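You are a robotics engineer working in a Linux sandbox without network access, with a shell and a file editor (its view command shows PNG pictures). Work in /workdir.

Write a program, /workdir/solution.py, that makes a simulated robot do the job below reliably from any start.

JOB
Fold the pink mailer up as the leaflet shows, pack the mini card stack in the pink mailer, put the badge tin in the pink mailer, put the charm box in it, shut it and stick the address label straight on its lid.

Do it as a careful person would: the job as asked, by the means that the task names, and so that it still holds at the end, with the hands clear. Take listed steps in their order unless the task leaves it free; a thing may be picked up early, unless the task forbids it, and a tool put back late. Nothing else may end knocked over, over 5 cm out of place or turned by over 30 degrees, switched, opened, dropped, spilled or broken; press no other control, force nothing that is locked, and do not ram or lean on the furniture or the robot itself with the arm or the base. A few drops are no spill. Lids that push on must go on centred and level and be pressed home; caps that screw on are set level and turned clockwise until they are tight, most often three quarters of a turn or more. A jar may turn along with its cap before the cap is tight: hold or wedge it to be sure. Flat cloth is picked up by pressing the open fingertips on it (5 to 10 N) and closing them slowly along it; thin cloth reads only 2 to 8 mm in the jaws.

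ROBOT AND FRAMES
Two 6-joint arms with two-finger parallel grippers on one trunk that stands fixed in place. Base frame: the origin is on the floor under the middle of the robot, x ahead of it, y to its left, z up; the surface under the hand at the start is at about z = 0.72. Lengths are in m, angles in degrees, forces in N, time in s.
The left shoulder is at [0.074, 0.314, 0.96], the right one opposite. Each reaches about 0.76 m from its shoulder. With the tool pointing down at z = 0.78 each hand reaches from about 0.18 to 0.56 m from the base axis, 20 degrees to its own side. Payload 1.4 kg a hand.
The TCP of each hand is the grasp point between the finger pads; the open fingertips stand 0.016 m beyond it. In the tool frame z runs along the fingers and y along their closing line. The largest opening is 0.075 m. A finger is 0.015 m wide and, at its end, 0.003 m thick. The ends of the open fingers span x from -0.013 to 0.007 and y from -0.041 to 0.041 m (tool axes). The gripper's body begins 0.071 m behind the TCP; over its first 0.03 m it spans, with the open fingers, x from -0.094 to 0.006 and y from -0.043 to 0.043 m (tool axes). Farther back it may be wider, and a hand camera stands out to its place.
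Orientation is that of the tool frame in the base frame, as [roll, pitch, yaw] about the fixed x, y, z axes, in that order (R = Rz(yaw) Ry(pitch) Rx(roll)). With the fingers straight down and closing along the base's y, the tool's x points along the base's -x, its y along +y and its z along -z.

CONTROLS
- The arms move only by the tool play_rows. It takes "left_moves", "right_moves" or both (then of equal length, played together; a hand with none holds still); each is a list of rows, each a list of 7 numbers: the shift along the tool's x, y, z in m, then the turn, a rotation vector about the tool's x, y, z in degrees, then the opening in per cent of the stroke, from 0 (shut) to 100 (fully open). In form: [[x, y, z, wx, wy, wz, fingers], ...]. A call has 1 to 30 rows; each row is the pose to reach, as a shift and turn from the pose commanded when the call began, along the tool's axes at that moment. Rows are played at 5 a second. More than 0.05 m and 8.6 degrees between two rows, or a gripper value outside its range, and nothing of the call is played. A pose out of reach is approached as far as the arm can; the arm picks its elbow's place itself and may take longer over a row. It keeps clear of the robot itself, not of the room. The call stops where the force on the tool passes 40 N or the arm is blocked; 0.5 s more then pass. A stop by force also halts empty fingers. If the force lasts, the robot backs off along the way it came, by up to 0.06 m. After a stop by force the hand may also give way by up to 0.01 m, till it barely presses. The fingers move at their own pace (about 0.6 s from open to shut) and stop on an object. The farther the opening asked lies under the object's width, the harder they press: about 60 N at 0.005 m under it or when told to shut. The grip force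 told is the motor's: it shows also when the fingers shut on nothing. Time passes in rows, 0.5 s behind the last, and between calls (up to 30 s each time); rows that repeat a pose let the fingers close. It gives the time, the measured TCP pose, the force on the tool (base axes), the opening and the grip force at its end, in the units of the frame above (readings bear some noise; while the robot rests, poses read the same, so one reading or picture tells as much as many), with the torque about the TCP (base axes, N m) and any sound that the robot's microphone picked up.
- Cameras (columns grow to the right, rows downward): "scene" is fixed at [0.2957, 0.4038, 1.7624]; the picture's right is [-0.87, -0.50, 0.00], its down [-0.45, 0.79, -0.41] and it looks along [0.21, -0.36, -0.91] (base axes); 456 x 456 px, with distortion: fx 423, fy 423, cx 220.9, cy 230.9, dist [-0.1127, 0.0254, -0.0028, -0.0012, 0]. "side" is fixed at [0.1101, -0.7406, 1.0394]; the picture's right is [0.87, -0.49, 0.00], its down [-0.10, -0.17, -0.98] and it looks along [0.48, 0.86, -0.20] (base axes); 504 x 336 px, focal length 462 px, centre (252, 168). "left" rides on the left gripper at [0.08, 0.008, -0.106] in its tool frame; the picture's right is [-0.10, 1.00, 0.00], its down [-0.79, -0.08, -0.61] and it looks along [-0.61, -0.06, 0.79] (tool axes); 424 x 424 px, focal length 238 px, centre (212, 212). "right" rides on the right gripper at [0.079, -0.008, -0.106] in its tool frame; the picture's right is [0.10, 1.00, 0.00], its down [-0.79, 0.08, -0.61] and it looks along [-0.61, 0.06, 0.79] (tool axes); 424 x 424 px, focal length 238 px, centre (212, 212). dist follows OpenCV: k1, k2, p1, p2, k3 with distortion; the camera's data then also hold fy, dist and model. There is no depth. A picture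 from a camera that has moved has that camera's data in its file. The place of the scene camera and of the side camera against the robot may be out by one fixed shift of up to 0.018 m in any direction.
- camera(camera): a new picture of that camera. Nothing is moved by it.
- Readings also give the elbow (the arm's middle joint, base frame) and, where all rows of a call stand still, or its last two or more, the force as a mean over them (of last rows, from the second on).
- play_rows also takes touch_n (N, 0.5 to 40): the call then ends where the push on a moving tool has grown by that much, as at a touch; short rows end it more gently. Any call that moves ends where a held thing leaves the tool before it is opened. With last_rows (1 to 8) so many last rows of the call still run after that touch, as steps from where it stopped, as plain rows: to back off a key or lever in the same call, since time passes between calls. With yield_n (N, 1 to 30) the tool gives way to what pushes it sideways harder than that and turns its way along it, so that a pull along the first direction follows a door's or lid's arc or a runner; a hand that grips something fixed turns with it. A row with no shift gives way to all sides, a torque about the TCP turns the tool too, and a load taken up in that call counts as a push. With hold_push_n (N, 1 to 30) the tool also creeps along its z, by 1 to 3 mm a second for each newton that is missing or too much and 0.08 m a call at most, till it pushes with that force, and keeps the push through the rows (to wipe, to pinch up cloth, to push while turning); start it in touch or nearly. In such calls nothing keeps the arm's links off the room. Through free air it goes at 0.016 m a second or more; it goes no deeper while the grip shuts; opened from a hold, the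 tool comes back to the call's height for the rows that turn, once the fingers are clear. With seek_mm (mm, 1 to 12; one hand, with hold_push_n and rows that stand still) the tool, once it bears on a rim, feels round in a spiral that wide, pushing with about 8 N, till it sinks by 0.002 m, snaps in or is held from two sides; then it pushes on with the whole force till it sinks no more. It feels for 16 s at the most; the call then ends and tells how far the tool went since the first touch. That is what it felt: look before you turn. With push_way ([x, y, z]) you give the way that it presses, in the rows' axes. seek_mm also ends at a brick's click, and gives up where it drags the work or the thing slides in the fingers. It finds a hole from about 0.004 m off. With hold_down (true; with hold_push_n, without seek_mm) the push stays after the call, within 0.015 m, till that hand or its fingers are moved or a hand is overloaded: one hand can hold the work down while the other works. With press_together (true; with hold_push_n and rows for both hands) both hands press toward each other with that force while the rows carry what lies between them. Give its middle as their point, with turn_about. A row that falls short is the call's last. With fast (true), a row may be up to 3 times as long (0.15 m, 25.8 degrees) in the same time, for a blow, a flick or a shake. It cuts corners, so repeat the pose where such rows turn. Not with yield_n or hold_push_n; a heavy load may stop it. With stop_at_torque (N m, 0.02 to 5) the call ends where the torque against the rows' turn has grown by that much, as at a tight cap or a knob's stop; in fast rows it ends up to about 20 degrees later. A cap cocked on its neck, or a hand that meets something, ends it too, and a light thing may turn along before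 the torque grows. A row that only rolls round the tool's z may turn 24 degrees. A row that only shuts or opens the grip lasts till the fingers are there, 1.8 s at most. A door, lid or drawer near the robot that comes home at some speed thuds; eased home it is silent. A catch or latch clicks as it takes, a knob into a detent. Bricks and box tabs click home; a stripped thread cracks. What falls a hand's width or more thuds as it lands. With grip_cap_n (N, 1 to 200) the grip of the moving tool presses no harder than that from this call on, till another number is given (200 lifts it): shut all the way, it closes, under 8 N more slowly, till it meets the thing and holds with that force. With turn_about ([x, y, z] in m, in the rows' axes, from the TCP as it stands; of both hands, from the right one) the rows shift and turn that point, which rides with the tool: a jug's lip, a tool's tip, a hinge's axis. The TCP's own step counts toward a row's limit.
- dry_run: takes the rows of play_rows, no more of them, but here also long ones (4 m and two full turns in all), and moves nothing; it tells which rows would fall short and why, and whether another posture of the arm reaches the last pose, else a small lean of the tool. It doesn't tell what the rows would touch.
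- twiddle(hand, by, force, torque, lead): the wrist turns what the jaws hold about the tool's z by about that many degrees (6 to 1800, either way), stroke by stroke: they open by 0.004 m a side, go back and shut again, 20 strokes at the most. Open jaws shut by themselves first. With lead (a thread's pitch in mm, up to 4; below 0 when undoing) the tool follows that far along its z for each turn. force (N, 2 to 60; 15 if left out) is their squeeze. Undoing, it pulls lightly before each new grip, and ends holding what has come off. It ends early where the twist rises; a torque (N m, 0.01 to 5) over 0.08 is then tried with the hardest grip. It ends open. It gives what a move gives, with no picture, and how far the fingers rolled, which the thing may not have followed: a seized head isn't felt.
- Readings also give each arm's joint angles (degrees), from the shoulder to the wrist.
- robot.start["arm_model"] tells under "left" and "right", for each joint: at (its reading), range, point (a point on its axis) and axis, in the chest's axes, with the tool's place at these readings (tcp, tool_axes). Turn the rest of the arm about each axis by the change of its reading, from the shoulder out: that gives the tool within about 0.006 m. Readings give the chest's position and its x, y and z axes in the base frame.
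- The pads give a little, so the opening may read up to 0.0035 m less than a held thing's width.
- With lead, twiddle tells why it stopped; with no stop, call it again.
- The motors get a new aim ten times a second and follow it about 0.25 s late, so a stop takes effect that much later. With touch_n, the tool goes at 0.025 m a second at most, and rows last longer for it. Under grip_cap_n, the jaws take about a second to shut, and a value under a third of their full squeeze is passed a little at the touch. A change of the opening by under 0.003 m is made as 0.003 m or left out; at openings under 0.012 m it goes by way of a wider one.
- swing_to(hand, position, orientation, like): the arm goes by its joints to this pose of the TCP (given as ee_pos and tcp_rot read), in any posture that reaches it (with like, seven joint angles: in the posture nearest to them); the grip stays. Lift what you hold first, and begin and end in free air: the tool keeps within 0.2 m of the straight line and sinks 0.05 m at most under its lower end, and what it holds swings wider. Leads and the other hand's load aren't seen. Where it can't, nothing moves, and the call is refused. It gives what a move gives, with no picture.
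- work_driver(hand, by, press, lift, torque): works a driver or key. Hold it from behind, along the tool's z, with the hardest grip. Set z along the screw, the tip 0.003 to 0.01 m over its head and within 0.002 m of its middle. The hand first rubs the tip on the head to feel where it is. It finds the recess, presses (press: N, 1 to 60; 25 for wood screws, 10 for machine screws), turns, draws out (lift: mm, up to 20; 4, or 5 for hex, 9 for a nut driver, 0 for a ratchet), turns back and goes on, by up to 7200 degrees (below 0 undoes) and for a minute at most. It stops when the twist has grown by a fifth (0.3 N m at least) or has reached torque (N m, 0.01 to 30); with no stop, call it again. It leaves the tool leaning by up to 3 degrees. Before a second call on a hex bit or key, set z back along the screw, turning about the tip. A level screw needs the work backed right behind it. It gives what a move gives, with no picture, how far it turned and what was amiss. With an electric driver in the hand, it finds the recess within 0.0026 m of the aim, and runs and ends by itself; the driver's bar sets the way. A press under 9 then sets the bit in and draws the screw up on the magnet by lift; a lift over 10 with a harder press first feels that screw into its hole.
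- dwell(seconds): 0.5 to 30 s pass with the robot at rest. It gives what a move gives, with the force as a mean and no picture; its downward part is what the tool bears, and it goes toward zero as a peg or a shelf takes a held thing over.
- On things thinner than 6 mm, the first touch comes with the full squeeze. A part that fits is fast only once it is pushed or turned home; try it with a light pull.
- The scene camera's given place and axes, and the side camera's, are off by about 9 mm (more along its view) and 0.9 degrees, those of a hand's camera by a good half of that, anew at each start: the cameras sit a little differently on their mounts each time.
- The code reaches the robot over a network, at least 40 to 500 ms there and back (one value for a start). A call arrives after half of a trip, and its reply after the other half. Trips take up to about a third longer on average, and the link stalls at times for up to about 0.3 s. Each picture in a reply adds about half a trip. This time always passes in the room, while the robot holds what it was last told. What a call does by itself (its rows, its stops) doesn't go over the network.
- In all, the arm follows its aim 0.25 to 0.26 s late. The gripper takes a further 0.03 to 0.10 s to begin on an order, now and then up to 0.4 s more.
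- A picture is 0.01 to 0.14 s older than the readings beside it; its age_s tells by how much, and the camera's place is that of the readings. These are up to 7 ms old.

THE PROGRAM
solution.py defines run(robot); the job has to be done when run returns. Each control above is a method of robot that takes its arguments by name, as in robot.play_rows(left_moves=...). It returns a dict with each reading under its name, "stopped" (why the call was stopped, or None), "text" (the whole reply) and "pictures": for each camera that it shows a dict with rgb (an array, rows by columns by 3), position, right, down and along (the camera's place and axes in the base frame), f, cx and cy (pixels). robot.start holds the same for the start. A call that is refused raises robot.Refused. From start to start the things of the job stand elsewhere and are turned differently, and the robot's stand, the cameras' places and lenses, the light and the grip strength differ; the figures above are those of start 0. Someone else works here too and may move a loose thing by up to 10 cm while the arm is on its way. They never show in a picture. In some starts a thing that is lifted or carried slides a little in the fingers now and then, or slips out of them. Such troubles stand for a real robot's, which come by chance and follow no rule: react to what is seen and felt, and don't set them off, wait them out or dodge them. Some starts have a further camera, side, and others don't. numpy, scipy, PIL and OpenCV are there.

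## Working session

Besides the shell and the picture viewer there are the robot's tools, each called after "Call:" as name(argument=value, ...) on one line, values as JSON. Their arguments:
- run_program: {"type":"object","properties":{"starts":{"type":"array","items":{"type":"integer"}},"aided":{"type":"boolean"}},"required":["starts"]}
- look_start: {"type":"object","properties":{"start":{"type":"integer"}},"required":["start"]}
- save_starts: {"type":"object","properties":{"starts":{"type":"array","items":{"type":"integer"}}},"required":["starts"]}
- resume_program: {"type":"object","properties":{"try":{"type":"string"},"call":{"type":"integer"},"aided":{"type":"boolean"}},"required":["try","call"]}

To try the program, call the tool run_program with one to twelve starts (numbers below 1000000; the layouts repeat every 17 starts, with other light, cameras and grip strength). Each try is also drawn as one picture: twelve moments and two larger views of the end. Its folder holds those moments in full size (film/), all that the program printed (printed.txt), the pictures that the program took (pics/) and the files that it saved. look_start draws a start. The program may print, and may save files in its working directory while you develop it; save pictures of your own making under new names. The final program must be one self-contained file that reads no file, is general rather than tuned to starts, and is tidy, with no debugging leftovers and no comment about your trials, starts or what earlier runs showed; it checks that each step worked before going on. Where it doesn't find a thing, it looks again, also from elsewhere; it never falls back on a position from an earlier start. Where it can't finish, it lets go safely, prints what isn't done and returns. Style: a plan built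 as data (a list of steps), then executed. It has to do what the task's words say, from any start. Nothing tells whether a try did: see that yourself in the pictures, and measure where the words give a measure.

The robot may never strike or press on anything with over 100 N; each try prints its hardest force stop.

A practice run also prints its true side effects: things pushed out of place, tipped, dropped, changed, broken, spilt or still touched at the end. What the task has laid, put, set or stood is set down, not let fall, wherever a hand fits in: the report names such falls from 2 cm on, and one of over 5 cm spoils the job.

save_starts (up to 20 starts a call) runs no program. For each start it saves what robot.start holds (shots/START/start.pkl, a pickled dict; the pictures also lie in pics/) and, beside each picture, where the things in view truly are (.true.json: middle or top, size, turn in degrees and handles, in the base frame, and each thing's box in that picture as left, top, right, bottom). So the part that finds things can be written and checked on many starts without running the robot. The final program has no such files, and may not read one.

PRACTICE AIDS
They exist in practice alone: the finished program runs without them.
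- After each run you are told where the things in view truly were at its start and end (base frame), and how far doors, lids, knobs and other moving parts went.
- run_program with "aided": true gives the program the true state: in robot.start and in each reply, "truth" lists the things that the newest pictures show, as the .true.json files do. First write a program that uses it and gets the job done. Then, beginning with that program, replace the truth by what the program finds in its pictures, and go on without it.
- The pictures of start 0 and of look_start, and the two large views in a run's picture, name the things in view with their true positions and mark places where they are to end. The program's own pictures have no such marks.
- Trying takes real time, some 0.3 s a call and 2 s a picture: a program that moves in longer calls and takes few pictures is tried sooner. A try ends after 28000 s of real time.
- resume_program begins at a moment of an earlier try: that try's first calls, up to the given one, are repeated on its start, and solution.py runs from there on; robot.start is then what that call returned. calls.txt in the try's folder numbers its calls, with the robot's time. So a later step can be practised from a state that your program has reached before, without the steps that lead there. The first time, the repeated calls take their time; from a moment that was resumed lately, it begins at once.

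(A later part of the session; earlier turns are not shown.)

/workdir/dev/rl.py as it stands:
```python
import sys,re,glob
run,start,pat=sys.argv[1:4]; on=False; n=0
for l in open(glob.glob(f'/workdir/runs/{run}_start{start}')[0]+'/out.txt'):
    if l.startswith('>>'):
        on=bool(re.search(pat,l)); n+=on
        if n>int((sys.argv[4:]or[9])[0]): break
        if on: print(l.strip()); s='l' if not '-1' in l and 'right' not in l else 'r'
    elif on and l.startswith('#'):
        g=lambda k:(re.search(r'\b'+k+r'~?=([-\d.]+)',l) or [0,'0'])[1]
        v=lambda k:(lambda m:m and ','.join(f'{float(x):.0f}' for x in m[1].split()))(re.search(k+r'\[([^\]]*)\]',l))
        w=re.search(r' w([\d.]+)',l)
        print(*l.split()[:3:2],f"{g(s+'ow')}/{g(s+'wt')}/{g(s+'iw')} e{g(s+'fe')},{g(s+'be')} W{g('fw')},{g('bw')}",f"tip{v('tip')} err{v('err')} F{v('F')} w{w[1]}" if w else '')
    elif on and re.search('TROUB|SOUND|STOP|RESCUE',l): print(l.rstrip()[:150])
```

```bash
cd /workdir; python3 dev/rl.py 050 18 'roll' 80 | cut -c1-160 | tail -n +23; for s in 6 14 12; do echo "== $s"; python3 dev/rl.py 050 $s 'roll' 80 | cut -c1-130 | tail -n +22 | grep -v RESCUE | awk 'NR%2==0 || /TROUBLE|then|END|STOP/' ; done; grep -c SOUND runs/050_start*/out.txt
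```

```text
#555 in 52/58/40 e89,89 W88,87 tip-18,118,64 err-2,2,-0 F-2,2,2 w61.4
#557 roll 89/57/40 e90,90 W88,87 tip-17,75,54 err-0,1,-2 F-2,2,1 w45.5
#559 roll 90/60/42 e90,90 W88,87 tip-16,74,53 err-0,1,-3 F3,1,-1 w42.6
#561 roll 90/60/42 e90,90 W88,87 tip-16,74,53 err-0,1,-3 F2,1,-0 w42.6
#563 roll 86/67/44 e90,90 W88,87 tip-18,76,51 err-2,2,-5 F2,1,-0 w42.6
#565 roll 87/80/59 e89,89 W88,87 tip-19,78,40 err-3,2,-7 F-2,3,2 w35.7
#567 roll 89/90/64 e89,89 W88,87 tip-21,79,35 err-5,1,-8 F-2,2,1 w28.3
#569 roll 89/91/64 e89,89 W88,87 tip-22,80,31 err-6,2,-9 F-1,1,1 w25.7
   STOP #570 stopped in row 3 (left hand): the held thing left the tool; the commanded pose is now the measured one []
   TROUBLE a move ended early (stopped in row 3 (left hand): the held thing left the tool; the commanded pose is now the measured one)
#572 then 89/88/76 e89,89 W88,87 
>> roll the left inner wall in
#599 in 52/58/46 e87,89 W88,87 tip-18,117,59 err-2,2,-2 F-1,2,2 w61.2
#601 roll 87/58/46 e89,89 W88,87 tip-16,76,52 err0,2,1 F1,2,3 w44.5
#603 roll 90/58/46 e90,90 W88,87 tip-16,74,51 err0,1,-0 F0,2,-2 w43.7
#605 roll 89/59/46 e90,90 W88,87 tip-16,74,51 err1,1,-0 F-0,2,-1 w43.6
#607 roll 86/66/50 e90,90 W88,87 tip-16,77,49 err-0,3,-4 F-0,2,-1 w40.7
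#609 roll 86/74/61 e89,89 W88,87 tip-19,78,42 err-2,2,-4 F-2,2,2 w33.9
#611 roll 88/81/71 e89,89 W88,87 tip-20,81,37 err-3,2,-5 F-2,2,2 w27.2
#613 roll 88/85/70 e89,89 W88,87 tip-21,80,32 err-5,2,-7 F-1,2,2 w26.4
#615 roll 89/88/76 e89,89 W88,87 tip-21,83,30 err-5,2,-1 F-2,4,5 w18.5
#617 roll 90/69/109 e90,90 W88,87 tip-20,86,30 err-4,1,5 F-5,3,5 w10.9
#619 pinch 90/68/112 e90,90 W88,87 tip-20,88,30 err-3,2,5 F-3,2,7 w8.6
#621 pinch 90/68/112 e90,90 W88,87 tip-18,86,30 err-2,1,5 F-4,2,17 w8.6
#623 pinch 90/69/111 e90,90 W88,87 tip-18,86,30 err-2,-0,5 F-2,0,25 w8.6
#625 pinch 90/71/109 e90,90 W88,87 tip-18,85,30 err-1,-1,5 F-2,-0,27 w8.7
#627 open 90/75/104 e90,90 W88,87 tip-17,85,30 err-0,-1,5 F-0,0,2 w25.7
   RESCUE {'lwt': (30, 76.4), 'liw': (63, 102.8)}
   TROUBLE it has not come out as it should
#634 then 90/76/103 e90,89 W88,86 
#636 END 90/76/103 e90,89 W88,86 
== 6
#468 roll 89/57/38 e91,89 W88,87 tip-18,74,55 err-1,-1,0 F-1,2,1 w45.4
#472 roll 90/61/39 e91,90 W88,87 tip-17,73,53 err-1,-0,-2 F0,1,-1 w42.4
#476 roll 86/81/49 e90,89 W88,87 tip-20,76,42 err-4,1,-5 F-2,1,2 w35.6
#480 roll 89/94/59 e89,89 W88,87 tip-21,78,34 err-5,1,-5 F-2,2,2 w25.3
#484 roll 89/97/65 e89,89 W88,87 tip-22,80,34 err-6,-5,9 F-4,8,8 w17.6
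#488 pinch 89/94/68 e89,89 W88,87 tip-20,78,34 err-3,-8,9 F-2,3,18 w18.1
#492 pinch 90/88/76 e90,90 W88,87 tip-19,76,34 err-2,-10,9 F-3,5,26 w16.8
   TROUBLE it has not come out as it should
#501 then 52/58/43 e89,88 W83,86 
>> roll the left inner wall in
#541 roll 90/57/43 e90,90 W88,87 tip-16,73,54 err0,-1,1 F0,2,2 w44.9
#545 roll 89/61/44 e90,89 W88,87 tip-16,74,52 err-0,1,-2 F-2,2,0 w43.4
#549 roll 86/78/56 e89,89 W88,87 tip-20,78,41 err-4,1,-3 F-2,3,2 w33.5
#553 roll 89/90/65 e89,89 W88,87 tip-21,79,34 err-4,1,-5 F-2,3,2 w23.7
#557 roll 89/91/72 e89,89 W88,87 tip-21,80,32 err-5,-5,7 F-1,5,6 w17.6
#561 pinch 89/89/75 e89,89 W88,87 tip-18,79,32 err-2,-6,7 F-2,2,18 w18.1
#565 pinch 90/82/85 e90,90 W88,87 tip-17,78,32 err0,-8,7 F-2,2,25 w16.1
   TROUBLE it has not come out as it should
#574 then 52/58/48 e89,89 W83,85 
#576 END 52/58/48 e89,89 W83,85 
== 14
#474 roll 90/57/39 e94,92 W88,88 tip-17,74,55 err-1,-0,-0 F-2,3,2 w44.3
#478 roll 89/58/39 e94,92 W88,88 tip-17,74,55 err-1,0,-0 F2,1,0 w43.6
#482 roll 87/82/50 e93,92 W88,88 tip-18,78,42 err-2,2,-5 F-2,3,1 w33.7
#486 roll 88/91/58 e89,89 W88,88 tip-18,78,35 err-2,1,-5 F-1,3,1 w27.0
   STOP #487 stopped in row 3 (left hand): the held thing left the tool; the commanded pose is now the measured one []
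   TROUBLE a move ended early (stopped in row 3 (left hand): the held thing left the tool; the commanded pose is now the measured 
#489 then 89/96/66 e89,89 W88,88 
>> roll the left inner wall in
#518 roll 91/58/40 e112,116 W87,88 tip-11,69,78 err5,-6,21 F-4,13,20 w44.6
#522 roll 91/58/40 e113,116 W87,88 tip-10,67,77 err6,-6,20 F-5,13,18 w44.7
#526 roll 91/58/40 e116,119 W87,88 tip-10,69,72 err6,-7,26 F-4,15,24 w34.3
#530 roll 91/58/40 e113,115 W87,88 tip-10,70,68 err6,-7,28 F-4,10,22 w27.4
#534 roll 91/73/47 e109,110 W87,88 tip-10,77,64 err6,-8,39 F-4,6,25 w10.8
#538 pinch 91/76/47 e106,106 W87,88 tip-8,78,62 err7,-7,36 F-5,5,33 w10.8
   STOP #539 None ["row 2 (row 2: the arm would meet the robot's body; short by 0.019 m and 3.0 degrees)"]
   TROUBLE a move fell short
#540 then 66/70/44 e90,92 W87,88 
#546 END 52/58/40 e90,92 W83,87 
== 12
#489 roll 90/58/39 e95,94 W87,89 tip-13,70,77 err3,-4,23 F-4,9,11 w43.9
#493 roll 90/58/39 e95,94 W87,89 tip-12,70,77 err4,-4,23 F-3,10,15 w40.6
#497 roll 91/58/39 e96,96 W87,89 tip-13,73,69 err4,-5,27 F-6,10,23 w25.3
#501 roll 91/65/39 e97,96 W87,89 tip-12,76,64 err4,-5,34 F-6,7,21 w18.9
#505 pinch 90/95/40 e94,94 W87,89 tip-12,81,63 err5,-4,38 F-4,4,22 w5.6
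   STOP #508 stopped in row 4 (left hand): the force on the tool passed its limit at 40 N (the readings are from after the stop); 
   TROUBLE a move ended early (stopped in row 4 (left hand): the force on the tool passed its limit at 40 N (the readings are from
#510 then 90/91/40 e94,90 W88,89 
#537 in 51/58/39 e91,85 W87,88 tip-18,118,62 err-2,1,-2 F-2,1,1 w61.5
#541 roll 90/58/39 e94,94 W87,88 tip-11,69,78 err6,-4,23 F-5,11,14 w45.0
#545 roll 90/58/39 e94,94 W87,88 tip-10,69,77 err6,-4,22 F-3,9,13 w41.8
#549 roll 90/58/39 e96,95 W87,88 tip-10,73,69 err6,-5,27 F-6,12,22 w26.6
#553 roll 90/65/39 e96,95 W87,88 tip-9,76,64 err7,-4,34 F-6,6,22 w18.7
#557 pinch 90/93/43 e96,95 W87,88 tip-9,80,64 err7,-5,38 F-4,5,21 w7.3
   STOP #560 stopped in row 4 (left hand): the force on the tool passed its limit at 40 N (the readings are from after the stop); 
   STOP #562 stopped (left hand): the held thing left the tool; the commanded pose is now the measured one []
   TROUBLE a move ended early (stopped in row 4 (left hand): the force on the tool passed its limit at 40 N (the readings are from
#562 then 89/74/39 e94,89 W88,88 
#568 END 52/58/39 e94,84 W82,87 
runs/050_start12/out.txt:0
runs/050_start13/out.txt:0
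runs/050_start14/out.txt:0
runs/050_start15/out.txt:0
runs/050_start16/out.txt:0
runs/050_start18/out.txt:0
runs/050_start2/out.txt:0
runs/050_start5/out.txt:0
runs/050_start6/out.txt:0
runs/050_start7/out.txt:0
runs/050_start8/out.txt:0
runs/050_start9/out.txt:0
```

```bash
cd /workdir; cat dev/sim.py | head -150
```

```text
"""Local stand-in for the robot: my own rough model, for trying paths before the real simulator."""
import numpy as np, mujoco as mj, pickle, json, glob, cv2, sys, os, copy
from scipy.spatial.transform import Rotation as Rot
from scipy.spatial import ConvexHull
HERE=os.path.dirname(os.path.abspath(__file__))
exec(open(HERE+'/lib0.py').read().split('class Bot')[0]); exec(open(HERE+'/kin.py').read())
KP=np.array([80,80,80,20,20,20.]); KV=np.array([5,5,5,1.5,1.5,1.5]); DEAD=np.array([.27,.68,.42,.4,.5,.4])
STIFF=float(os.environ.get('STIFF',1)); SOLREF=float(os.environ.get('SOLREF',.005)); HEAVY=float(os.environ.get('HEAVY',8)); T=0.0029; H=('left','right'); DT=0.002
f=lambda v:' '.join('%.6g'%x for x in np.ravel(v))
def quat(R): return f(np.roll(Rot.from_matrix(R).as_quat(),1))
def truth_of(s):
    D={}
    for p in glob.glob(f'{HERE}/../shots/{s}/pics/*.true.json'):
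        d=json.load(open(p))
        for t in (d if isinstance(d,list) else d.get('things',d)): D[t['name']]=t
    return D
def rect(a0,a1,w): return [(a0,-w),(a1,-w),(a1,w),(a0,w)]
# name: parent, hinge place in parent (u,v), turn of u axis, outline (u out from hinge, v along it) in mm, hinge length
def panels():
    P={'base':(None,(0,0),0,rect(-51.5,51.5,88.2),0)}
    P['front wall']=('base',(-51.5,0),180,rect(0,62.5,84.9),170)
    P['back wall']=('base',(51.5,0),0,rect(0,63.3,84.9),170)
    P['lid']=('back wall',(63.3,0),0,rect(0,99.8,77.3),154)
    P['tuck flap']=('lid',(99.8,0),0,[(0,-72.5),(38.5,-72.5),(50.5,-67.5),(55.5,-55.5),(55.5,55.5),(50.5,67.5),(38.5,72.5),(0,72.5)],148)
    for n,s in(('left',1),('right',-1)):
        ear=[(0,3.3),(43,3.3),(47,7),(47,44.8),(21.2,59.7),(0,59.7)]
        P[n+' front ear']=('front wall',(0,-s*84.9),-s*90,[(u,s*v) for u,v in ear],58)
        P[n+' back ear']=('back wall',(0,s*84.9),s*90,[(u,-s*v) for u,v in ear],58)
        P[n+' outer wall']=('base',(0,s*88.25),s*90,rect(0,63,53),103)
        P[n+' wall top']=(n+' outer wall',(63,0),0,rect(0,7,49),100)
        P[n+' inner wall']=(n+' wall top',(7,0),0,[(0,-49),(60.4,-46),(60.4,46),(0,49)],96)
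        P[n+' lid wing']=('lid',(0,s*77.3),s*90,[(u,-s*v) for u,v in[(0,.8),(12,5.4),(24,11.2),(38,23.6),(53.4,43.6),(53.4,73.3),(0,92.5)]],93)
    return P
PAN=panels()
def finger(sg):
    a=[(x,sg*y,0.016-h) for h,x,y in[(0,-.005,0),(0,.007,0),(0,-.005,.003),(0,.007,.003),(.041,-.031,0),(.041,-.031,.006),(.041,.007,0),(.041,.007,.0145)]]
    b=[(x,sg*y,0.016-h) for h,x,y in[(.041,-.031,0),(.041,-.031,.006),(.041,.007,0),(.041,.007,.0145),(.06,-.084,0),(.06,-.084,.005),(.07,-.094,0),(.07,-.094,.006),(.07,.007,0),(.07,.007,.022)]]
    return a,b
def hands_model(ch,h):
    """Capsules (link index, a, b, radius) in the model's reference posture."""
    p=ch.pt; t=lambda *v: ch.tcp+ch.R0@A(*v); up=np.cross(ch.ax[2],p[3]-p[2]); up/=np.linalg.norm(up); up*=np.sign(up[2]); cy=.008 if h=='left' else -.008
    return [(1,p[1],p[2],.036),(2,p[2]+0.03*up,p[3],.033),(3,p[3]-.012*ch.ax[3],p[3]+.012*ch.ax[3],.033),(3,p[4]-.012*ch.ax[4],p[4]+.01*ch.ax[4],.031),(4,t(-.044,0,-.2),t(-.044,0,-.15),.03),(5,t(-.044,0,-.15),t(-.044,0,-.105),.03),(5,t(-.02,cy,-.125),t(.07,cy,-.112),.005),(5,t(.08,cy,-.106),t(.088,cy,-.115),.014)]
sh=lambda n:n[0]+n.split('_',1)[1] if '_f1' in n or '_f-' in n or '_cap' in n or 'rail' in n else ''.join(w[0] for w in n.split('_')) if '_' in n else n
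class Refused(Exception): pass
class Sim:
    Refused=Refused
    def __init__(s,layout=6,pose=None,err=0,seed=0,mu_table=0.6,mu_card=0.4,mu_finger=1.0,items=True):
        s.layout=layout; s.S0=S=pickle.load(open(f'{HERE}/../shots/{layout}/start.pkl','rb')); s.T0=TR=truth_of(layout); s.rng=np.random.default_rng(seed)
        s.ch={h:Chain(S['arm_model'][h],np.array(S['chest position'])) for h in H}
        m=TR['pink mailer']; x,y,az=pose or (m['centre'][0],m['centre'][1],m['yaw']+90)
        meshes=[]; s.col={}
        def mesh(n,v): meshes.append(f'<mesh name="{n}" vertex="{f(v)}"/>'); return n
        def body(n):
            par,(u,v),tn,poly,L=PAN[n]; k=n.replace(' ','_')
            g=mesh(k,[(a/1e3,b/1e3,z) for a,b in poly for z in(-T/2,T/2)])
            kids=''.join(body(c) for c in PAN if PAN[c][0]==n)
            geo=f'<geom name="{k}" class="card" type="mesh" mesh="{g}"/>'
            if len(poly)==4 and 'inner' not in n: geo=f'<geom name="{k}" class="card" type="box" pos="{(poly[0][0]+poly[1][0])/2e3} 0 0" size="{(poly[1][0]-poly[0][0])/2e3} {poly[2][1]/1e3} {T/2}"/>'
            if par is None: return f'<body name="{k}" pos="{x} {y} {0.72+T/2}" euler="0 0 {az}" gravcomp="{1-1/HEAVY}"><freejoint name="box"/>{geo}{kids}</body>'
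            K=0.0017*57.3*L/100
            return f'<body name="{k}" pos="{u/1e3} {v/1e3} 0" euler="0 0 {tn}" gravcomp="{1-1/HEAVY}"><joint name="{k}" axis="0 -1 0" range="-30 174" stiffness="{K}" damping="{K*0.04}" frictionloss="{K/57.3}" armature="1e-5" solreffriction="0.004 1" solimpfriction="0.99 0.999 0.001"/>{geo}{kids}</body>'
        arms=''; act=''; eq=''
        for h in H:
            ch=s.ch[h]; caps=hands_model(ch,h); o=''; prev=np.zeros(3)
            for i in range(6):
                o+=f'<body name="{h}{i}" pos="{f(ch.pt[i]-prev)}" gravcomp="1"><inertial pos="{f((ch.pt[min(i+1,5)]-ch.pt[i])/2)}" mass="{[.2,1.3,.9,.45,.35,.4][i]}" diaginertia=".002 .002 .002"/><joint name="{h}{i}" axis="{f(ch.ax[i])}" armature="{.032 if i<3 else .004}" frictionloss="{KP[i]*np.radians(DEAD[i])}" solimpfriction="0.99 0.999 0.001" solreffriction="0.004 1"/>'
                for j,(k,a,b,r) in enumerate(caps):
                    if k==i: o+=f'<geom name="{h}_cap{j}" class="arm" type="capsule" fromto="{f(a-ch.pt[i])} {f(b-ch.pt[i])}" size="{r}"/>'
                prev=ch.pt[i]; act+=f'<position joint="{h}{i}" kp="{KP[i]}" kv="{KV[i]}"/>'
            o+=f'<body name="{h}_tool" pos="{f(ch.tcp-prev)}" quat="{quat(ch.R0)}" gravcomp="1"><inertial pos="-.04 0 -.08" mass=".1" diaginertia="1e-4 1e-4 1e-4"/><geom name="{h}_rail" class="arm" type="mesh" mesh="{mesh(h+"rail",[(a,b,c) for a in(-.094,.006) for b in(-.043,.043) for c in(-.054,-.084)])}"/>'
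            for sg in(1,-1):
                o+=f'<body name="{h}_f{sg}" gravcomp="1"><inertial pos="0 0 -.03" mass=".07" diaginertia="5e-5 5e-5 5e-5"/><joint name="{h}_f{sg}" type="slide" axis="0 {sg} 0" range="0 .0375" armature=".5"/>'+''.join(f'<geom name="{h}_f{sg}_{j}" class="arm" type="mesh" mesh="{mesh(f"{h}f{sg}{j}",v)}"/>' for j,v in enumerate(finger(sg)))+'</body>'
            arms+=o+'</body>'*7
            eq+=f'<joint joint1="{h}_f1" joint2="{h}_f-1" solref=".004 1" solimp=".99 .999 .001"/>'
        for h in H: act+=f'<position name="{h}g" joint="{h}_f1" kp="48000" kv="400" forcerange="-120 120"/>'
        room='<geom name="table" class="room" type="box" pos=".65 0 .7" size=".6 .9 .02" rgba=".72 .6 .42 1"/><geom name="beam" class="room" type="box" pos=".055 0 .85" size=".11 .4 .025" rgba=".2 .2 .2 1"/>'
        if 'address label' in TR:
            l=TR['address label']; room+=f'<body pos="{f(l["centre"][:2])} .757" euler="0 0 {l["yaw"]+90}"><geom name="feeder" class="room" type="box" pos=".044 0 0" size=".06 .059 .037" rgba=".2 .22 .25 1"/><geom name="label" contype="0" conaffinity="0" class="room" type="box" pos="0 0 .038" size=".039 .027 .0005" rgba="1 1 1 1"/></body>'
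        s.items=[]
        for n,c in(('mini card stack','.9 .9 .85'),('badge tin','.9 .75 .1'),('charm box','.4 .2 .6')):
            if items and n in TR:
                t=TR[n]; z=np.array(t['size'])/2; s.items.append(n)
                g=f'type="cylinder" size="{z[0]} {z[2]}"' if 'tin' in n else f'type="box" size="{f(z)}"'
                room+=f'<geom class="room" type="box" pos="{f(t["centre"][:2])} .723" euler="0 0 {t["yaw"]}" size=".055 .05 .003" rgba=".15 .25 .45 1"/><body name="{n}" pos="{f(t["centre"])}" euler="0 0 {t["yaw"]}"><freejoint/><geom name="{n}" {g} mass=".04" contype="2" conaffinity="7" friction="{mu_card}" rgba="{c} 1"/></body>'
        ex=''.join(f'<exclude body1="{a}" body2="{b}"/>' for a,b in[('back_wall','left_lid_wing'),('back_wall','right_lid_wing'),('left_outer_wall','left_inner_wall'),('right_outer_wall','right_inner_wall')])
        xml=f'''<mujoco><option timestep="{DT}" integrator="implicitfast" cone="elliptic" impratio="20"><flag multiccd="enable"/></option>
        <default><geom solref="{SOLREF} 1" solimp=".99 .999 .0003" condim="3"/>
        <default class="card"><geom density="{110*HEAVY}" contype="2" conaffinity="7" friction="{mu_card}" rgba=".88 .6 .7 1"/></default>
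        <default class="room"><geom contype="1" conaffinity="6" friction="{mu_table}"/></default>
        <default class="arm"><geom contype="4" conaffinity="3" friction="{mu_finger} .005" condim="4" mass="0" rgba=".15 .15 .16 1"/></default></default>
        <worldbody>{room}{body('base')}{arms}</worldbody><asset>{''.join(meshes)}</asset><contact>{ex}</contact><equality>{eq}</equality><actuator>{act}</actuator></mujoco>'''
        s.m=M=mj.MjModel.from_xml_string(xml); s.d=D=mj.MjData(M)
        for n in PAN: M.body_invweight0[M.body(n.replace(' ','_')).id]*=STIFF
        s.hn=[n for n in PAN if n!='base']; s.hq=np.array([M.joint(n.replace(' ','_')).qposadr[0] for n in s.hn]); s.rest=np.zeros(len(s.hn)); s.mx=np.full(len(s.hn),7.); s.My=np.array([PAN[n][4] for n in s.hn])*1e-3*float(os.environ.get('MY',1)); s.hj=np.array([M.joint(n.replace(' ','_')).id for n in s.hn])
        M.dof_frictionloss[M.jnt_dofadr[s.hj]]=.1*s.My; M.dof_damping[M.jnt_dofadr[s.hj]]=.06*s.My; s.peak=float(os.environ.get('PEAK',.15))
        s.qa={h:np.array([M.joint(f'{h}{i}').qposadr[0] for i in range(6)]) for h in H}
        s.off={h:s.rng.normal(size=6)*err*A(.3,.4,.6,1.2,1.2,1.5) for h in H}
        s.aim={h:s.ch[h].at.copy() for h in H}; s.flt={h:s.aim[h].copy() for h in H}; s.cmd={h:s.ch[h].fk(s.aim[h]) for h in H}; s.g={h:100. for h in H}; s.gf=dict(s.g); s.cap={h:60 for h in H}
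        for h in H:
            D.qpos[s.qa[h]]=np.radians(s.off[h])
            for sg in(1,-1): D.joint(f'{h}_f{sg}').qpos=.0375
        s.latched=set(); s.hits={}; s.n=0; s.film=[]; s.filming=0; s.near={}; s.verbose=True; s.polys=None
        s.cams={c:{k:v for k,v in S['pictures'][c].items() if k!='rgb'} for c in('scene','side') if c in S['pictures']}
        s.step(0.1); s.start=s.reply(); s.start['arm_model']=S['arm_model']; s.start['pictures']={h:s.cam(h,False) for h in H}; s.render=True
    # state
    def snap(s): return pickle.dumps(({k:getattr(s,k) for k in('rest','mx','aim','flt','cmd','g','gf','cap','latched','n')},s.d.qpos.copy(),s.d.qvel.copy(),s.d.time))
    def load(s,b):
        k,q,v,t=pickle.loads(b); s.__dict__.update(k); s.d.qpos[:]=q; s.d.qvel[:]=v; s.d.time=t; s.m.qpos_spring[s.hq]=np.radians(s.rest); mj.mj_forward(s.m,s.d); s.step(.02); s.start=s.reply(); s.start['arm_model']=s.S0['arm_model']
    def set(s,**a):
        for n,v in a.items():
            v,m=v if isinstance(v,tuple) else (v,max(v/.62+7,7) if v>3 else 7); i=[''.join(w[0] for w in x.split()) for x in s.hn].index(n); s.mx[i]=m; s.rest[i]=v-.1*(m-.45*(m-7))*(v>3); s.d.qpos[s.hq[i]]=np.radians(v)
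        s.m.qpos_spring[s.hq]=np.radians(s.rest); mj.mj_forward(s.m,s.d)
    def q(s,h): return np.degrees(s.d.qpos[s.qa[h]])+s.ch[h].at-s.off[h]
    def ang(s): return dict(zip(s.hn,np.degrees(s.d.qpos[s.hq])))
    def step(s,t):
        M,D=s.m,s.d
        for _ in range(int(round(t/.02))):
            for k,h in enumerate(H):
                s.flt[h]+=(s.aim[h]-s.flt[h])*.12; D.ctrl[6*k:6*k+6]=np.radians(s.flt[h]-s.ch[h].at+s.off[h])
                s.gf[h]+=np.clip(s.g[h]-s.gf[h],-3.4 if s.gf[h]>20 else -1,3.4); D.ctrl[12+k]=s.gf[h]*.000375; M.actuator_forcerange[12+k,0]=-2*min(30,s.cap[h])
            th=np.degrees(D.qpos[s.hq]); r=s.rest
            s.mx=np.maximum(s.mx,th); gap=s.mx-.45*(s.mx-7); k=.9*s.My*np.interp(s.mx,(7,10.5,16,40,180),(.68,1,1+s.peak,1,1.05))/gap
            r[:]=np.maximum(r,np.where(th>7,th-gap,-99)); r+=np.maximum(0,np.where(th>7,th-.68*gap,-99)-r)*.02/4; r[:]=np.minimum(r,th+np.maximum(.3*gap,8))
            M.jnt_stiffness[s.hj]=k*57.3
            for n in('left','right'):
                i=[s.hn.index(n+x) for x in(' outer wall',' wall top',' inner wall')]
                if n not in s.latched and abs(th[i[0]]-90)<8 and th[i].sum()>266 and abs(th[i[1]]-90)<float(os.environ.get("CLICK",14)): s.latched.add(n); s.sound='click'
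                if n in s.latched: r[i]=90; M.jnt_stiffness[s.hj[i]]=s.My[i]*10
            M.qpos_spring[s.hq]=np.radians(r); mj.mj_step(M,D,10)
            for g1,g2 in D.contact.geom[:D.ncon]:
                if M.geom_contype[g1]==4 or M.geom_contype[g2]==4:
                    a,b=(g1,g2) if M.geom_contype[g1]==4 else (g2,g1); s.hits[(M.geom(a).name,M.geom(b).name or 'mat')]=1
            if getattr(s,'log',None) and s.log[0]<D.time<s.log[1] and int(D.time/s.log[2]+1e-6)!=int((D.time-.02)/s.log[2]+1e-6):
                t=s.truth()[0]; print('  t%.1f'%D.time,(np.array(t['centre'])*1e3).round(0),round(t['yaw']+90),t['tilt'],' '.join(''.join(w[0] for w in n.split())+'=%.0f'%a for n,a in s.ang().items() if abs(a)>3),' '.join('%s:%s=%.0f'%(sh(a),sh(b),v) for (a,b),v in s.contacts().items()))
            if s.filming and int(D.time/s.filming+1e-6)!=int((D.time-.02)/s.filming+1e-6): s.film.append(s.view())
    def contacts(s,least=1):
        o={}; F=np.zeros(6)
        for i in range(s.d.ncon):
            mj.mj_contactForce(s.m,s.d,i,F); k=tuple(s.m.geom(g).name for g in s.d.contact.geom[i]); o[k]=o.get(k,0)+F[0]
        return {k:round(v,1) for k,v in o.items() if v>least}
    def wrench(s,h):
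        J=s.ch[h].fk(s.q(h),True)[2]; return -np.linalg.lstsq(J.T,s.d.actuator_force[6*H.index(h):][:6],rcond=1e-3)[0]
    def clearance(s):
        M=s.m; G={h:[i for i in range(M.ngeom) if M.geom(i).name.startswith(h) and M.geom_contype[i]==4] for h in H}; best=(1,'','')
        pairs=[(a,b) for a in G['left'] for b in G['right']]+[(a,M.geom('beam').id) for h in H for a in G[h] if 'cap0' not in M.geom(a).name]
        for a,b in pairs:
            if np.linalg.norm(s.d.geom_xpos[a]-s.d.geom_xpos[b])-M.geom_rbound[a]-M.geom_rbound[b]>.06: continue
            d=mj.mj_geomDistance(M,s.d,a,b,.1,None)
            if 0!=d<best[0]: best=(round(d,3),M.geom(a).name,M.geom(b).name)
        return best
```

```bash
cd /workdir; ls runs/050_start18/pics | tail -14 | tr '\n' ' '; ls runs/050_start18/film; cat runs/050_start18/printed.txt | tail -5; tail -12 runs/050_start18/calls.txt | cut -c1-200; python3 - <<'E'
import cv2,glob
fs=sorted(glob.glob('runs/050_start18/pics/*left.png'),key=lambda f:int(f.split('/')[-1].split('_')[0]))[-2:]
print(fs)
import numpy as np
ims=[cv2.resize(cv2.imread(f),None,fx=2,fy=2,interpolation=cv2.INTER_CUBIC) for f in fs]
cv2.imwrite('v/a.png',np.hstack(ims))
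E
```

```text
663_scene.json 663_scene.png 665_scene.json 665_scene.png 667_scene.json 667_scene.png 669_scene.json 669_scene.png 671_left.json 671_left.png 678_left.json 678_left.png 680_scene.json 680_scene.png 00_0s.png
01_244s.png
02_643s.png
03_993s.png
04_1174s.png
05_1191s.png
06_1271s.png
07_1279s.png
08_1350s.png
09_1358s.png
10_1370s.png
11_1397s.png
Trouble as I tried to crease the front wall: it has not come out as it should
Trouble as I tried to raise the left outer wall: it has not come out as it should
Trouble as I tried to roll the left inner wall in: it has not come out as it should
Trouble as I tried to roll the left inner wall in: a move ended early (stopped in row 3 (left hand): the held thing left the tool; the commanded pose is now the measured one)
Trouble as I tried to roll the left inner wall in: it has not come out as it should
625 1370.2 s camera
626 1372.8 s play_rows
627 1373.1 s camera
628 1375.1 s play_rows
629 1377.3 s play_rows
630 1379.2 s play_rows
631 1382.8 s play_rows
632 1387.4 s play_rows
633 1388.6 s dwell
634 1388.9 s camera
635 1396.2 s play_rows
636 1396.4 s camera
['runs/050_start18/pics/671_left.png', 'runs/050_start18/pics/678_left.png']
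```

View /workdir/v/a.png

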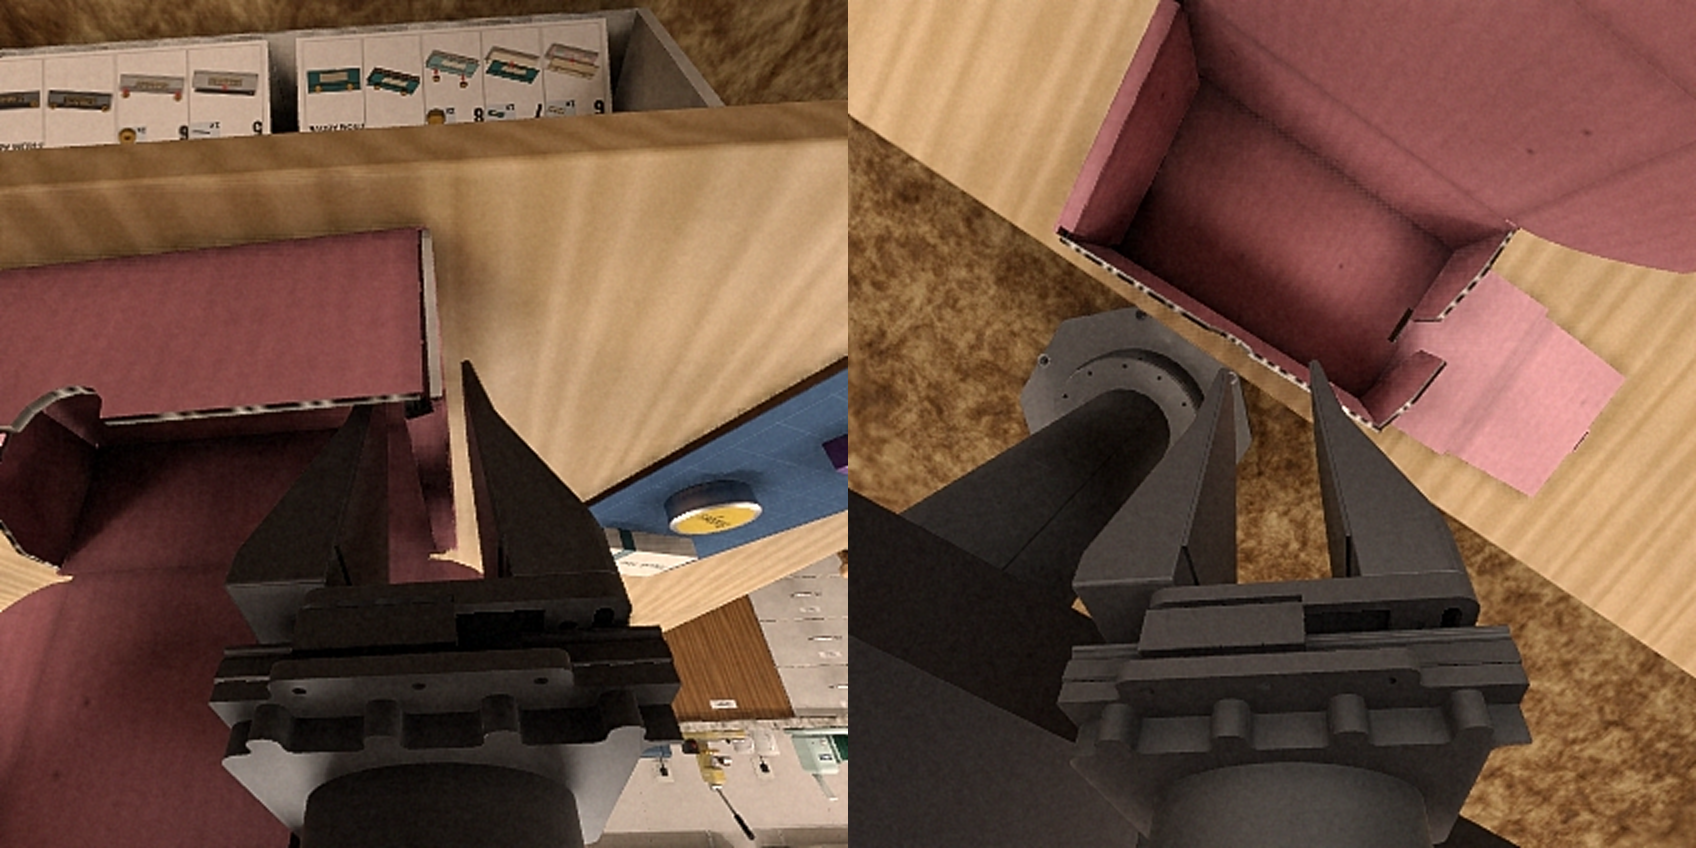

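```bash
cd /workdir; cat dev/p.sh; for s in 2 15; do echo "=== $s"; awk '/>> loosen the front/{f=1} f' runs/050_start$s/out.txt | grep -vE "thread|route|CHECKP" | cut -c1-210 | head -34; done
```

```text
#!/bin/bash
# p.sh RUN START [from-regex] [drop-regex]
cd /workdir; echo "== $1 $2"; sed -n "/${3:->> }/,\$p" runs/$1_start$2/out.txt | grep -v "level\|NO WAY\|thread\|^  File\|^    [a-z~^]\|^ *[~^]" | grep -v "${4:-^   look}" | sed -E 's/ 72[12]\.[0-9]?\]/]/; s/ [a-z]+~?=-?(0\.[0-9]|1\.[0-9])\b//g; s/ [a-z]+~=[-0-9.]+//g; s/ lag \[[^]]*\]//; s/ +/ /g; s/\[ /[/g; s/stopped in row/row/; s/\(the readings.*//' | cut -c1-${W:-170}
=== 2
>> loosen the front wall
   look #73 91 0.89 d[ 0.5 -0.2  0.7 -0.1 -0.2  0.2] moved[-2.9 -1.4 -0.2] ±0.4 
   level [-1.6  0.8]
   level [-1.8  2.7]
#78 t135 in 56 13 tip[-79.   57.4   5.8] err[0.4 7.5 2.8] F[-3.2 -2.3 25.2] w60.8 lag [46.  9.] | [ 369. -125.  721.] 25.0 0 
#80 t137 up tip[-72.   59.2  27.1] err[-3.6  9.2  2.2] F[ 1.9 -0.9 18.4] w55.9 lag [55.  7.] | [ 369. -125.  722.] 25.0 0 
   look #86 92 0.90 d[ 0.1 -0.7  0.8 -0.1 -0.2  0.1] moved[-0.4 -0.5 -0.1] ±0.4 fw=-0±4(0)
   level [-1.1  0.6]
   level [0.3 3.1]
#91 t148 in 55 15 tip[-81.6  57.2   4.6] err[-2.6  7.3  0.3] F[-2.8 -2.5 26. ] w63.8 lag [47.  9.] | [ 369. -125.  721.] 25.0 0 
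#93 t150 up tip[-72.9  59.4  26.1] err[-3.9  9.4 -0.3] F[ 1.8 -2.8 20.1] w54.0 lag [56.  8.] | [ 368. -125.  721.] 25.0 0 
   look #98 90 0.90 d[ 1.1 -0.9  0.7 -0.1 -0.2  0.1] moved[-0.3 -0.7  0. ] ±0.5 fw=-0±4(0)
   level [-1.1  0.6]
   level [-1.8  1.9]
#103 t161 in 55 15 tip[-79.9  57.4   4.6] err[-0.7  7.5  1.9] F[-0.2 -2.5 27.9] w56.4 lag [49.  9.] | [ 368. -126.  722.] 25.0 0 
#105 t163 up tip[-73.3  59.7  26.6] err[-4.5  9.7  1.9] F[ 1.9 -1.9 20.1] w54.5 lag [59.  8.] | [ 368. -126.  722.] 25.0 0 
   look #110 90 0.90 d[ 0.6 -0.9  1.  -0.2 -0.3  0. ] moved[-0.4  0.  -0. ] ±0.5 fw=-1±4(0)
   level [-1.4  0.4]
   level [-1.9  2. ]
#115 t175 in 55 15 tip[-77.1  56.8   4.8] err[2.2 6.9 2.2] F[-2.2 -2.5 24.9] w55.6 lag [51.  9.] | [ 367. -126.  721.] 25.0 0 
#117 t177 up tip[-72.   58.8  26.3] err[-3.4  8.7  1.7] F[ 1.3 -2.9 19.9] w54.8 lag [58.  8.] | [ 367. -126.  722.] 25.0 0 
   look #123 90 0.89 d[ 1.  -2.   1.1 -0.1 -0.2 -0.1] moved[-0.5 -0.7 -0.1] ±0.5 fw=-1±4(0)
   level [-0.7  0.7]
   level [-0.1  2.3]
#128 t188 in 55 15 tip[-81.1  57.6   4.8] err[-2.   7.7  1.1] F[-2.8 -4.6 25.4] w64.8 lag [48.  9.] | [ 367. -126.  721.] 25.0 0 
#130 t190 up tip[-72.6  59.8  26. ] err[-3.6  9.8  0. ] F[ 1.  -1.6 20.2] w55.3 lag [56.  8.] | [ 367. -126.  722.] 25.0 0 
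   look #136 90 0.90 d[ 0.9 -1.3  0.9 -0.1 -0.2  0. ] moved[-0.6 -0.2  0.1] ±0.4 fw=-1±4(0)
   level [-0.   1.1]
   level [0.4 2.6]
#141 t203 in 55 15 tip[-80.8  57.2   4.9] err[-1.8  7.3  0.8] F[-2.8 -4.1 26.6] w64.6 lag [48.  9.] | [ 367. -127.  721.] 25.0 0 
#143 t205 up tip[-73.   59.2  25.7] err[-3.9  9.2 -0.6] F[ 2.4 -2.6 19.3] w54.5 lag [55.  7.] | [ 367. -127.  722.] 25.0 0 lfe=0.5
   look #148 91 0.90 d[ 0.2 -1.4  0.8 -0.1 -0.2  0.1] moved[-0.7 -0.1  0.1] ±0.4 fw=-0±4(0)
   TROUBLE it has not come out as it should
#149 t211 then | [ 367. -127.  722.] 25.0 0 lfe=0.5
=== 15
>> loosen the front wall
   look #85 82 0.62 d[ 0.9 -0.1 -0.8  0.3  0.  -0. ] moved[-0.6  1.5  0.3] ±0.9 
   level [2.1 2. ]
   level [2.5 2.2]
#90 t169 in 56 13 tip[-82.8  52.2   6.9] err[-2.4  2.2  0. ] F[-0.5 -0.6 15.6] w62.0 lag [50. 11.] | [398. -75. 722.] 29.0 0 
#92 t171 up tip[-77.2  54.8  26.2] err[-8.3  4.8 -3. ] F[-2.3  1.6 15.6] w54.6 lag [55.  8.] | [398. -76. 721.] 29.0 0 
   look #97 87 0.63 d[ 1.4 -1.6 -0.4  0.1 -0.1 -0.2] moved[-1.7 -1.4 -0.1] ±0.9 fw=-0±3(0)
   level [1.9 1.8]
   level [2.3 2. ]
#102 t183 in 55 15 tip[-83.8  51.7   7.3] err[-3.4  1.7  0.5] F[-2.3 -2.4 19.6] w62.7 lag [56. 12.] | [397. -77. 722.] 29.0 0 
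#104 t185 up tip[-78.5  54.3  26.5] err[-9.6  4.3 -2.6] F[-2.6  0.7 18.2] w54.9 lag [60.  9.] | [396. -77. 721.] 29.0 0 
   look #109 84 0.67 d[ 1.5 -0.9 -0.   0.2 -0.1 -0.1] moved[-0.8 -1.1  0.1] ±0.9 fw=-2±3(0)
   level [1.5 1.6]
   level [1.9 1.9]
#114 t196 in 55 15 tip[-83.2  52.6   6.9] err[-2.7  2.6  0.4] F[ 0.1 -2.4 13.6] w62.9 lag [53. 12.] | [397. -78. 722.] 29.0 0 
#116 t198 up tip[-78.1  54.7  25.6] err[-9.2  4.7 -3.1] F[-2.2  2.  16.8] w53.5 lag [60.  8.] | [396. -78. 721.] 29.0 0 
   look #121 85 0.70 d[ 2.1 -1.  -0.3  0.1 -0.  -0. ] moved[-0.8 -0.5  0.1] ±0.8 fw=-1±3(0)
   level [1.8 1.7]
   level [2.  1.9]
#126 t210 in 55 15 tip[-84.   52.    6.8] err[-3.5  2.   0.2] F[-0.2 -2.6 15.5] w62.9 lag [54. 12.] | [396. -79. 722.] 29.0 0 
#128 t212 up tip[-78.4  54.6  26. ] err[-9.5  4.6 -2.8] F[-2.2  1.5 16.2] w53.8 lag [60.  8.] | [395. -79. 721.] 29.0 0 
   look #133 86 0.66 d[ 1.4 -0.9 -0.   0.2 -0.   0.1] moved[-1.2 -0.8  0.2] ±0.9 fw=-1±3(0)
   level [1.8 1.7]
   level [2.  1.9]
#138 t224 in 55 15 tip[-83.7  52.8   6.7] err[-3.3  2.9  0.2] F[ 1.3  0.3 14.1] w63.8 lag [53. 12.] | [395. -80. 722.] 29.0 0 
#140 t226 up tip[-78.2  55.6  25.7] err[-9.4  5.6 -3.2] F[-2.1  0.8 16.7] w54.6 lag [60.  8.] | [395. -80. 721.] 29.0 0 
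   look #145 88 0.70 d[ 1.3 -1.6 -0.1  0.2  0.   0.4] moved[-2.4 -0.6  0.3] ±0.8 fw=-1±3(0)
   level [1.4 1.3]
   level [1.7 1.6]
#150 t237 in 55 15 tip[-83.4  52.1   6.6] err[-3.   2.1  0.3] F[-0.  -1.3 17.6] w63.8 lag [53. 12.] | [393. -82. 721.] 30.0 0 
#152 t239 up tip[-78.   55.4  25.9] err[-9.1  5.4 -2.6] F[-0.1  1.  15.6] w54.3 lag [60.  8.] | [393. -82. 721.] 30.0 0 
   look #157 86 0.72 d[ 1.6 -1.5 -0.2  0.1  0.  -0.3] moved[-2.3 -0.6  0.2] ±0.8 fw=-1±3(0)
   TROUBLE it has not come out as it should
#158 t246 then | [393. -82. 722.] 30.0 0 
```

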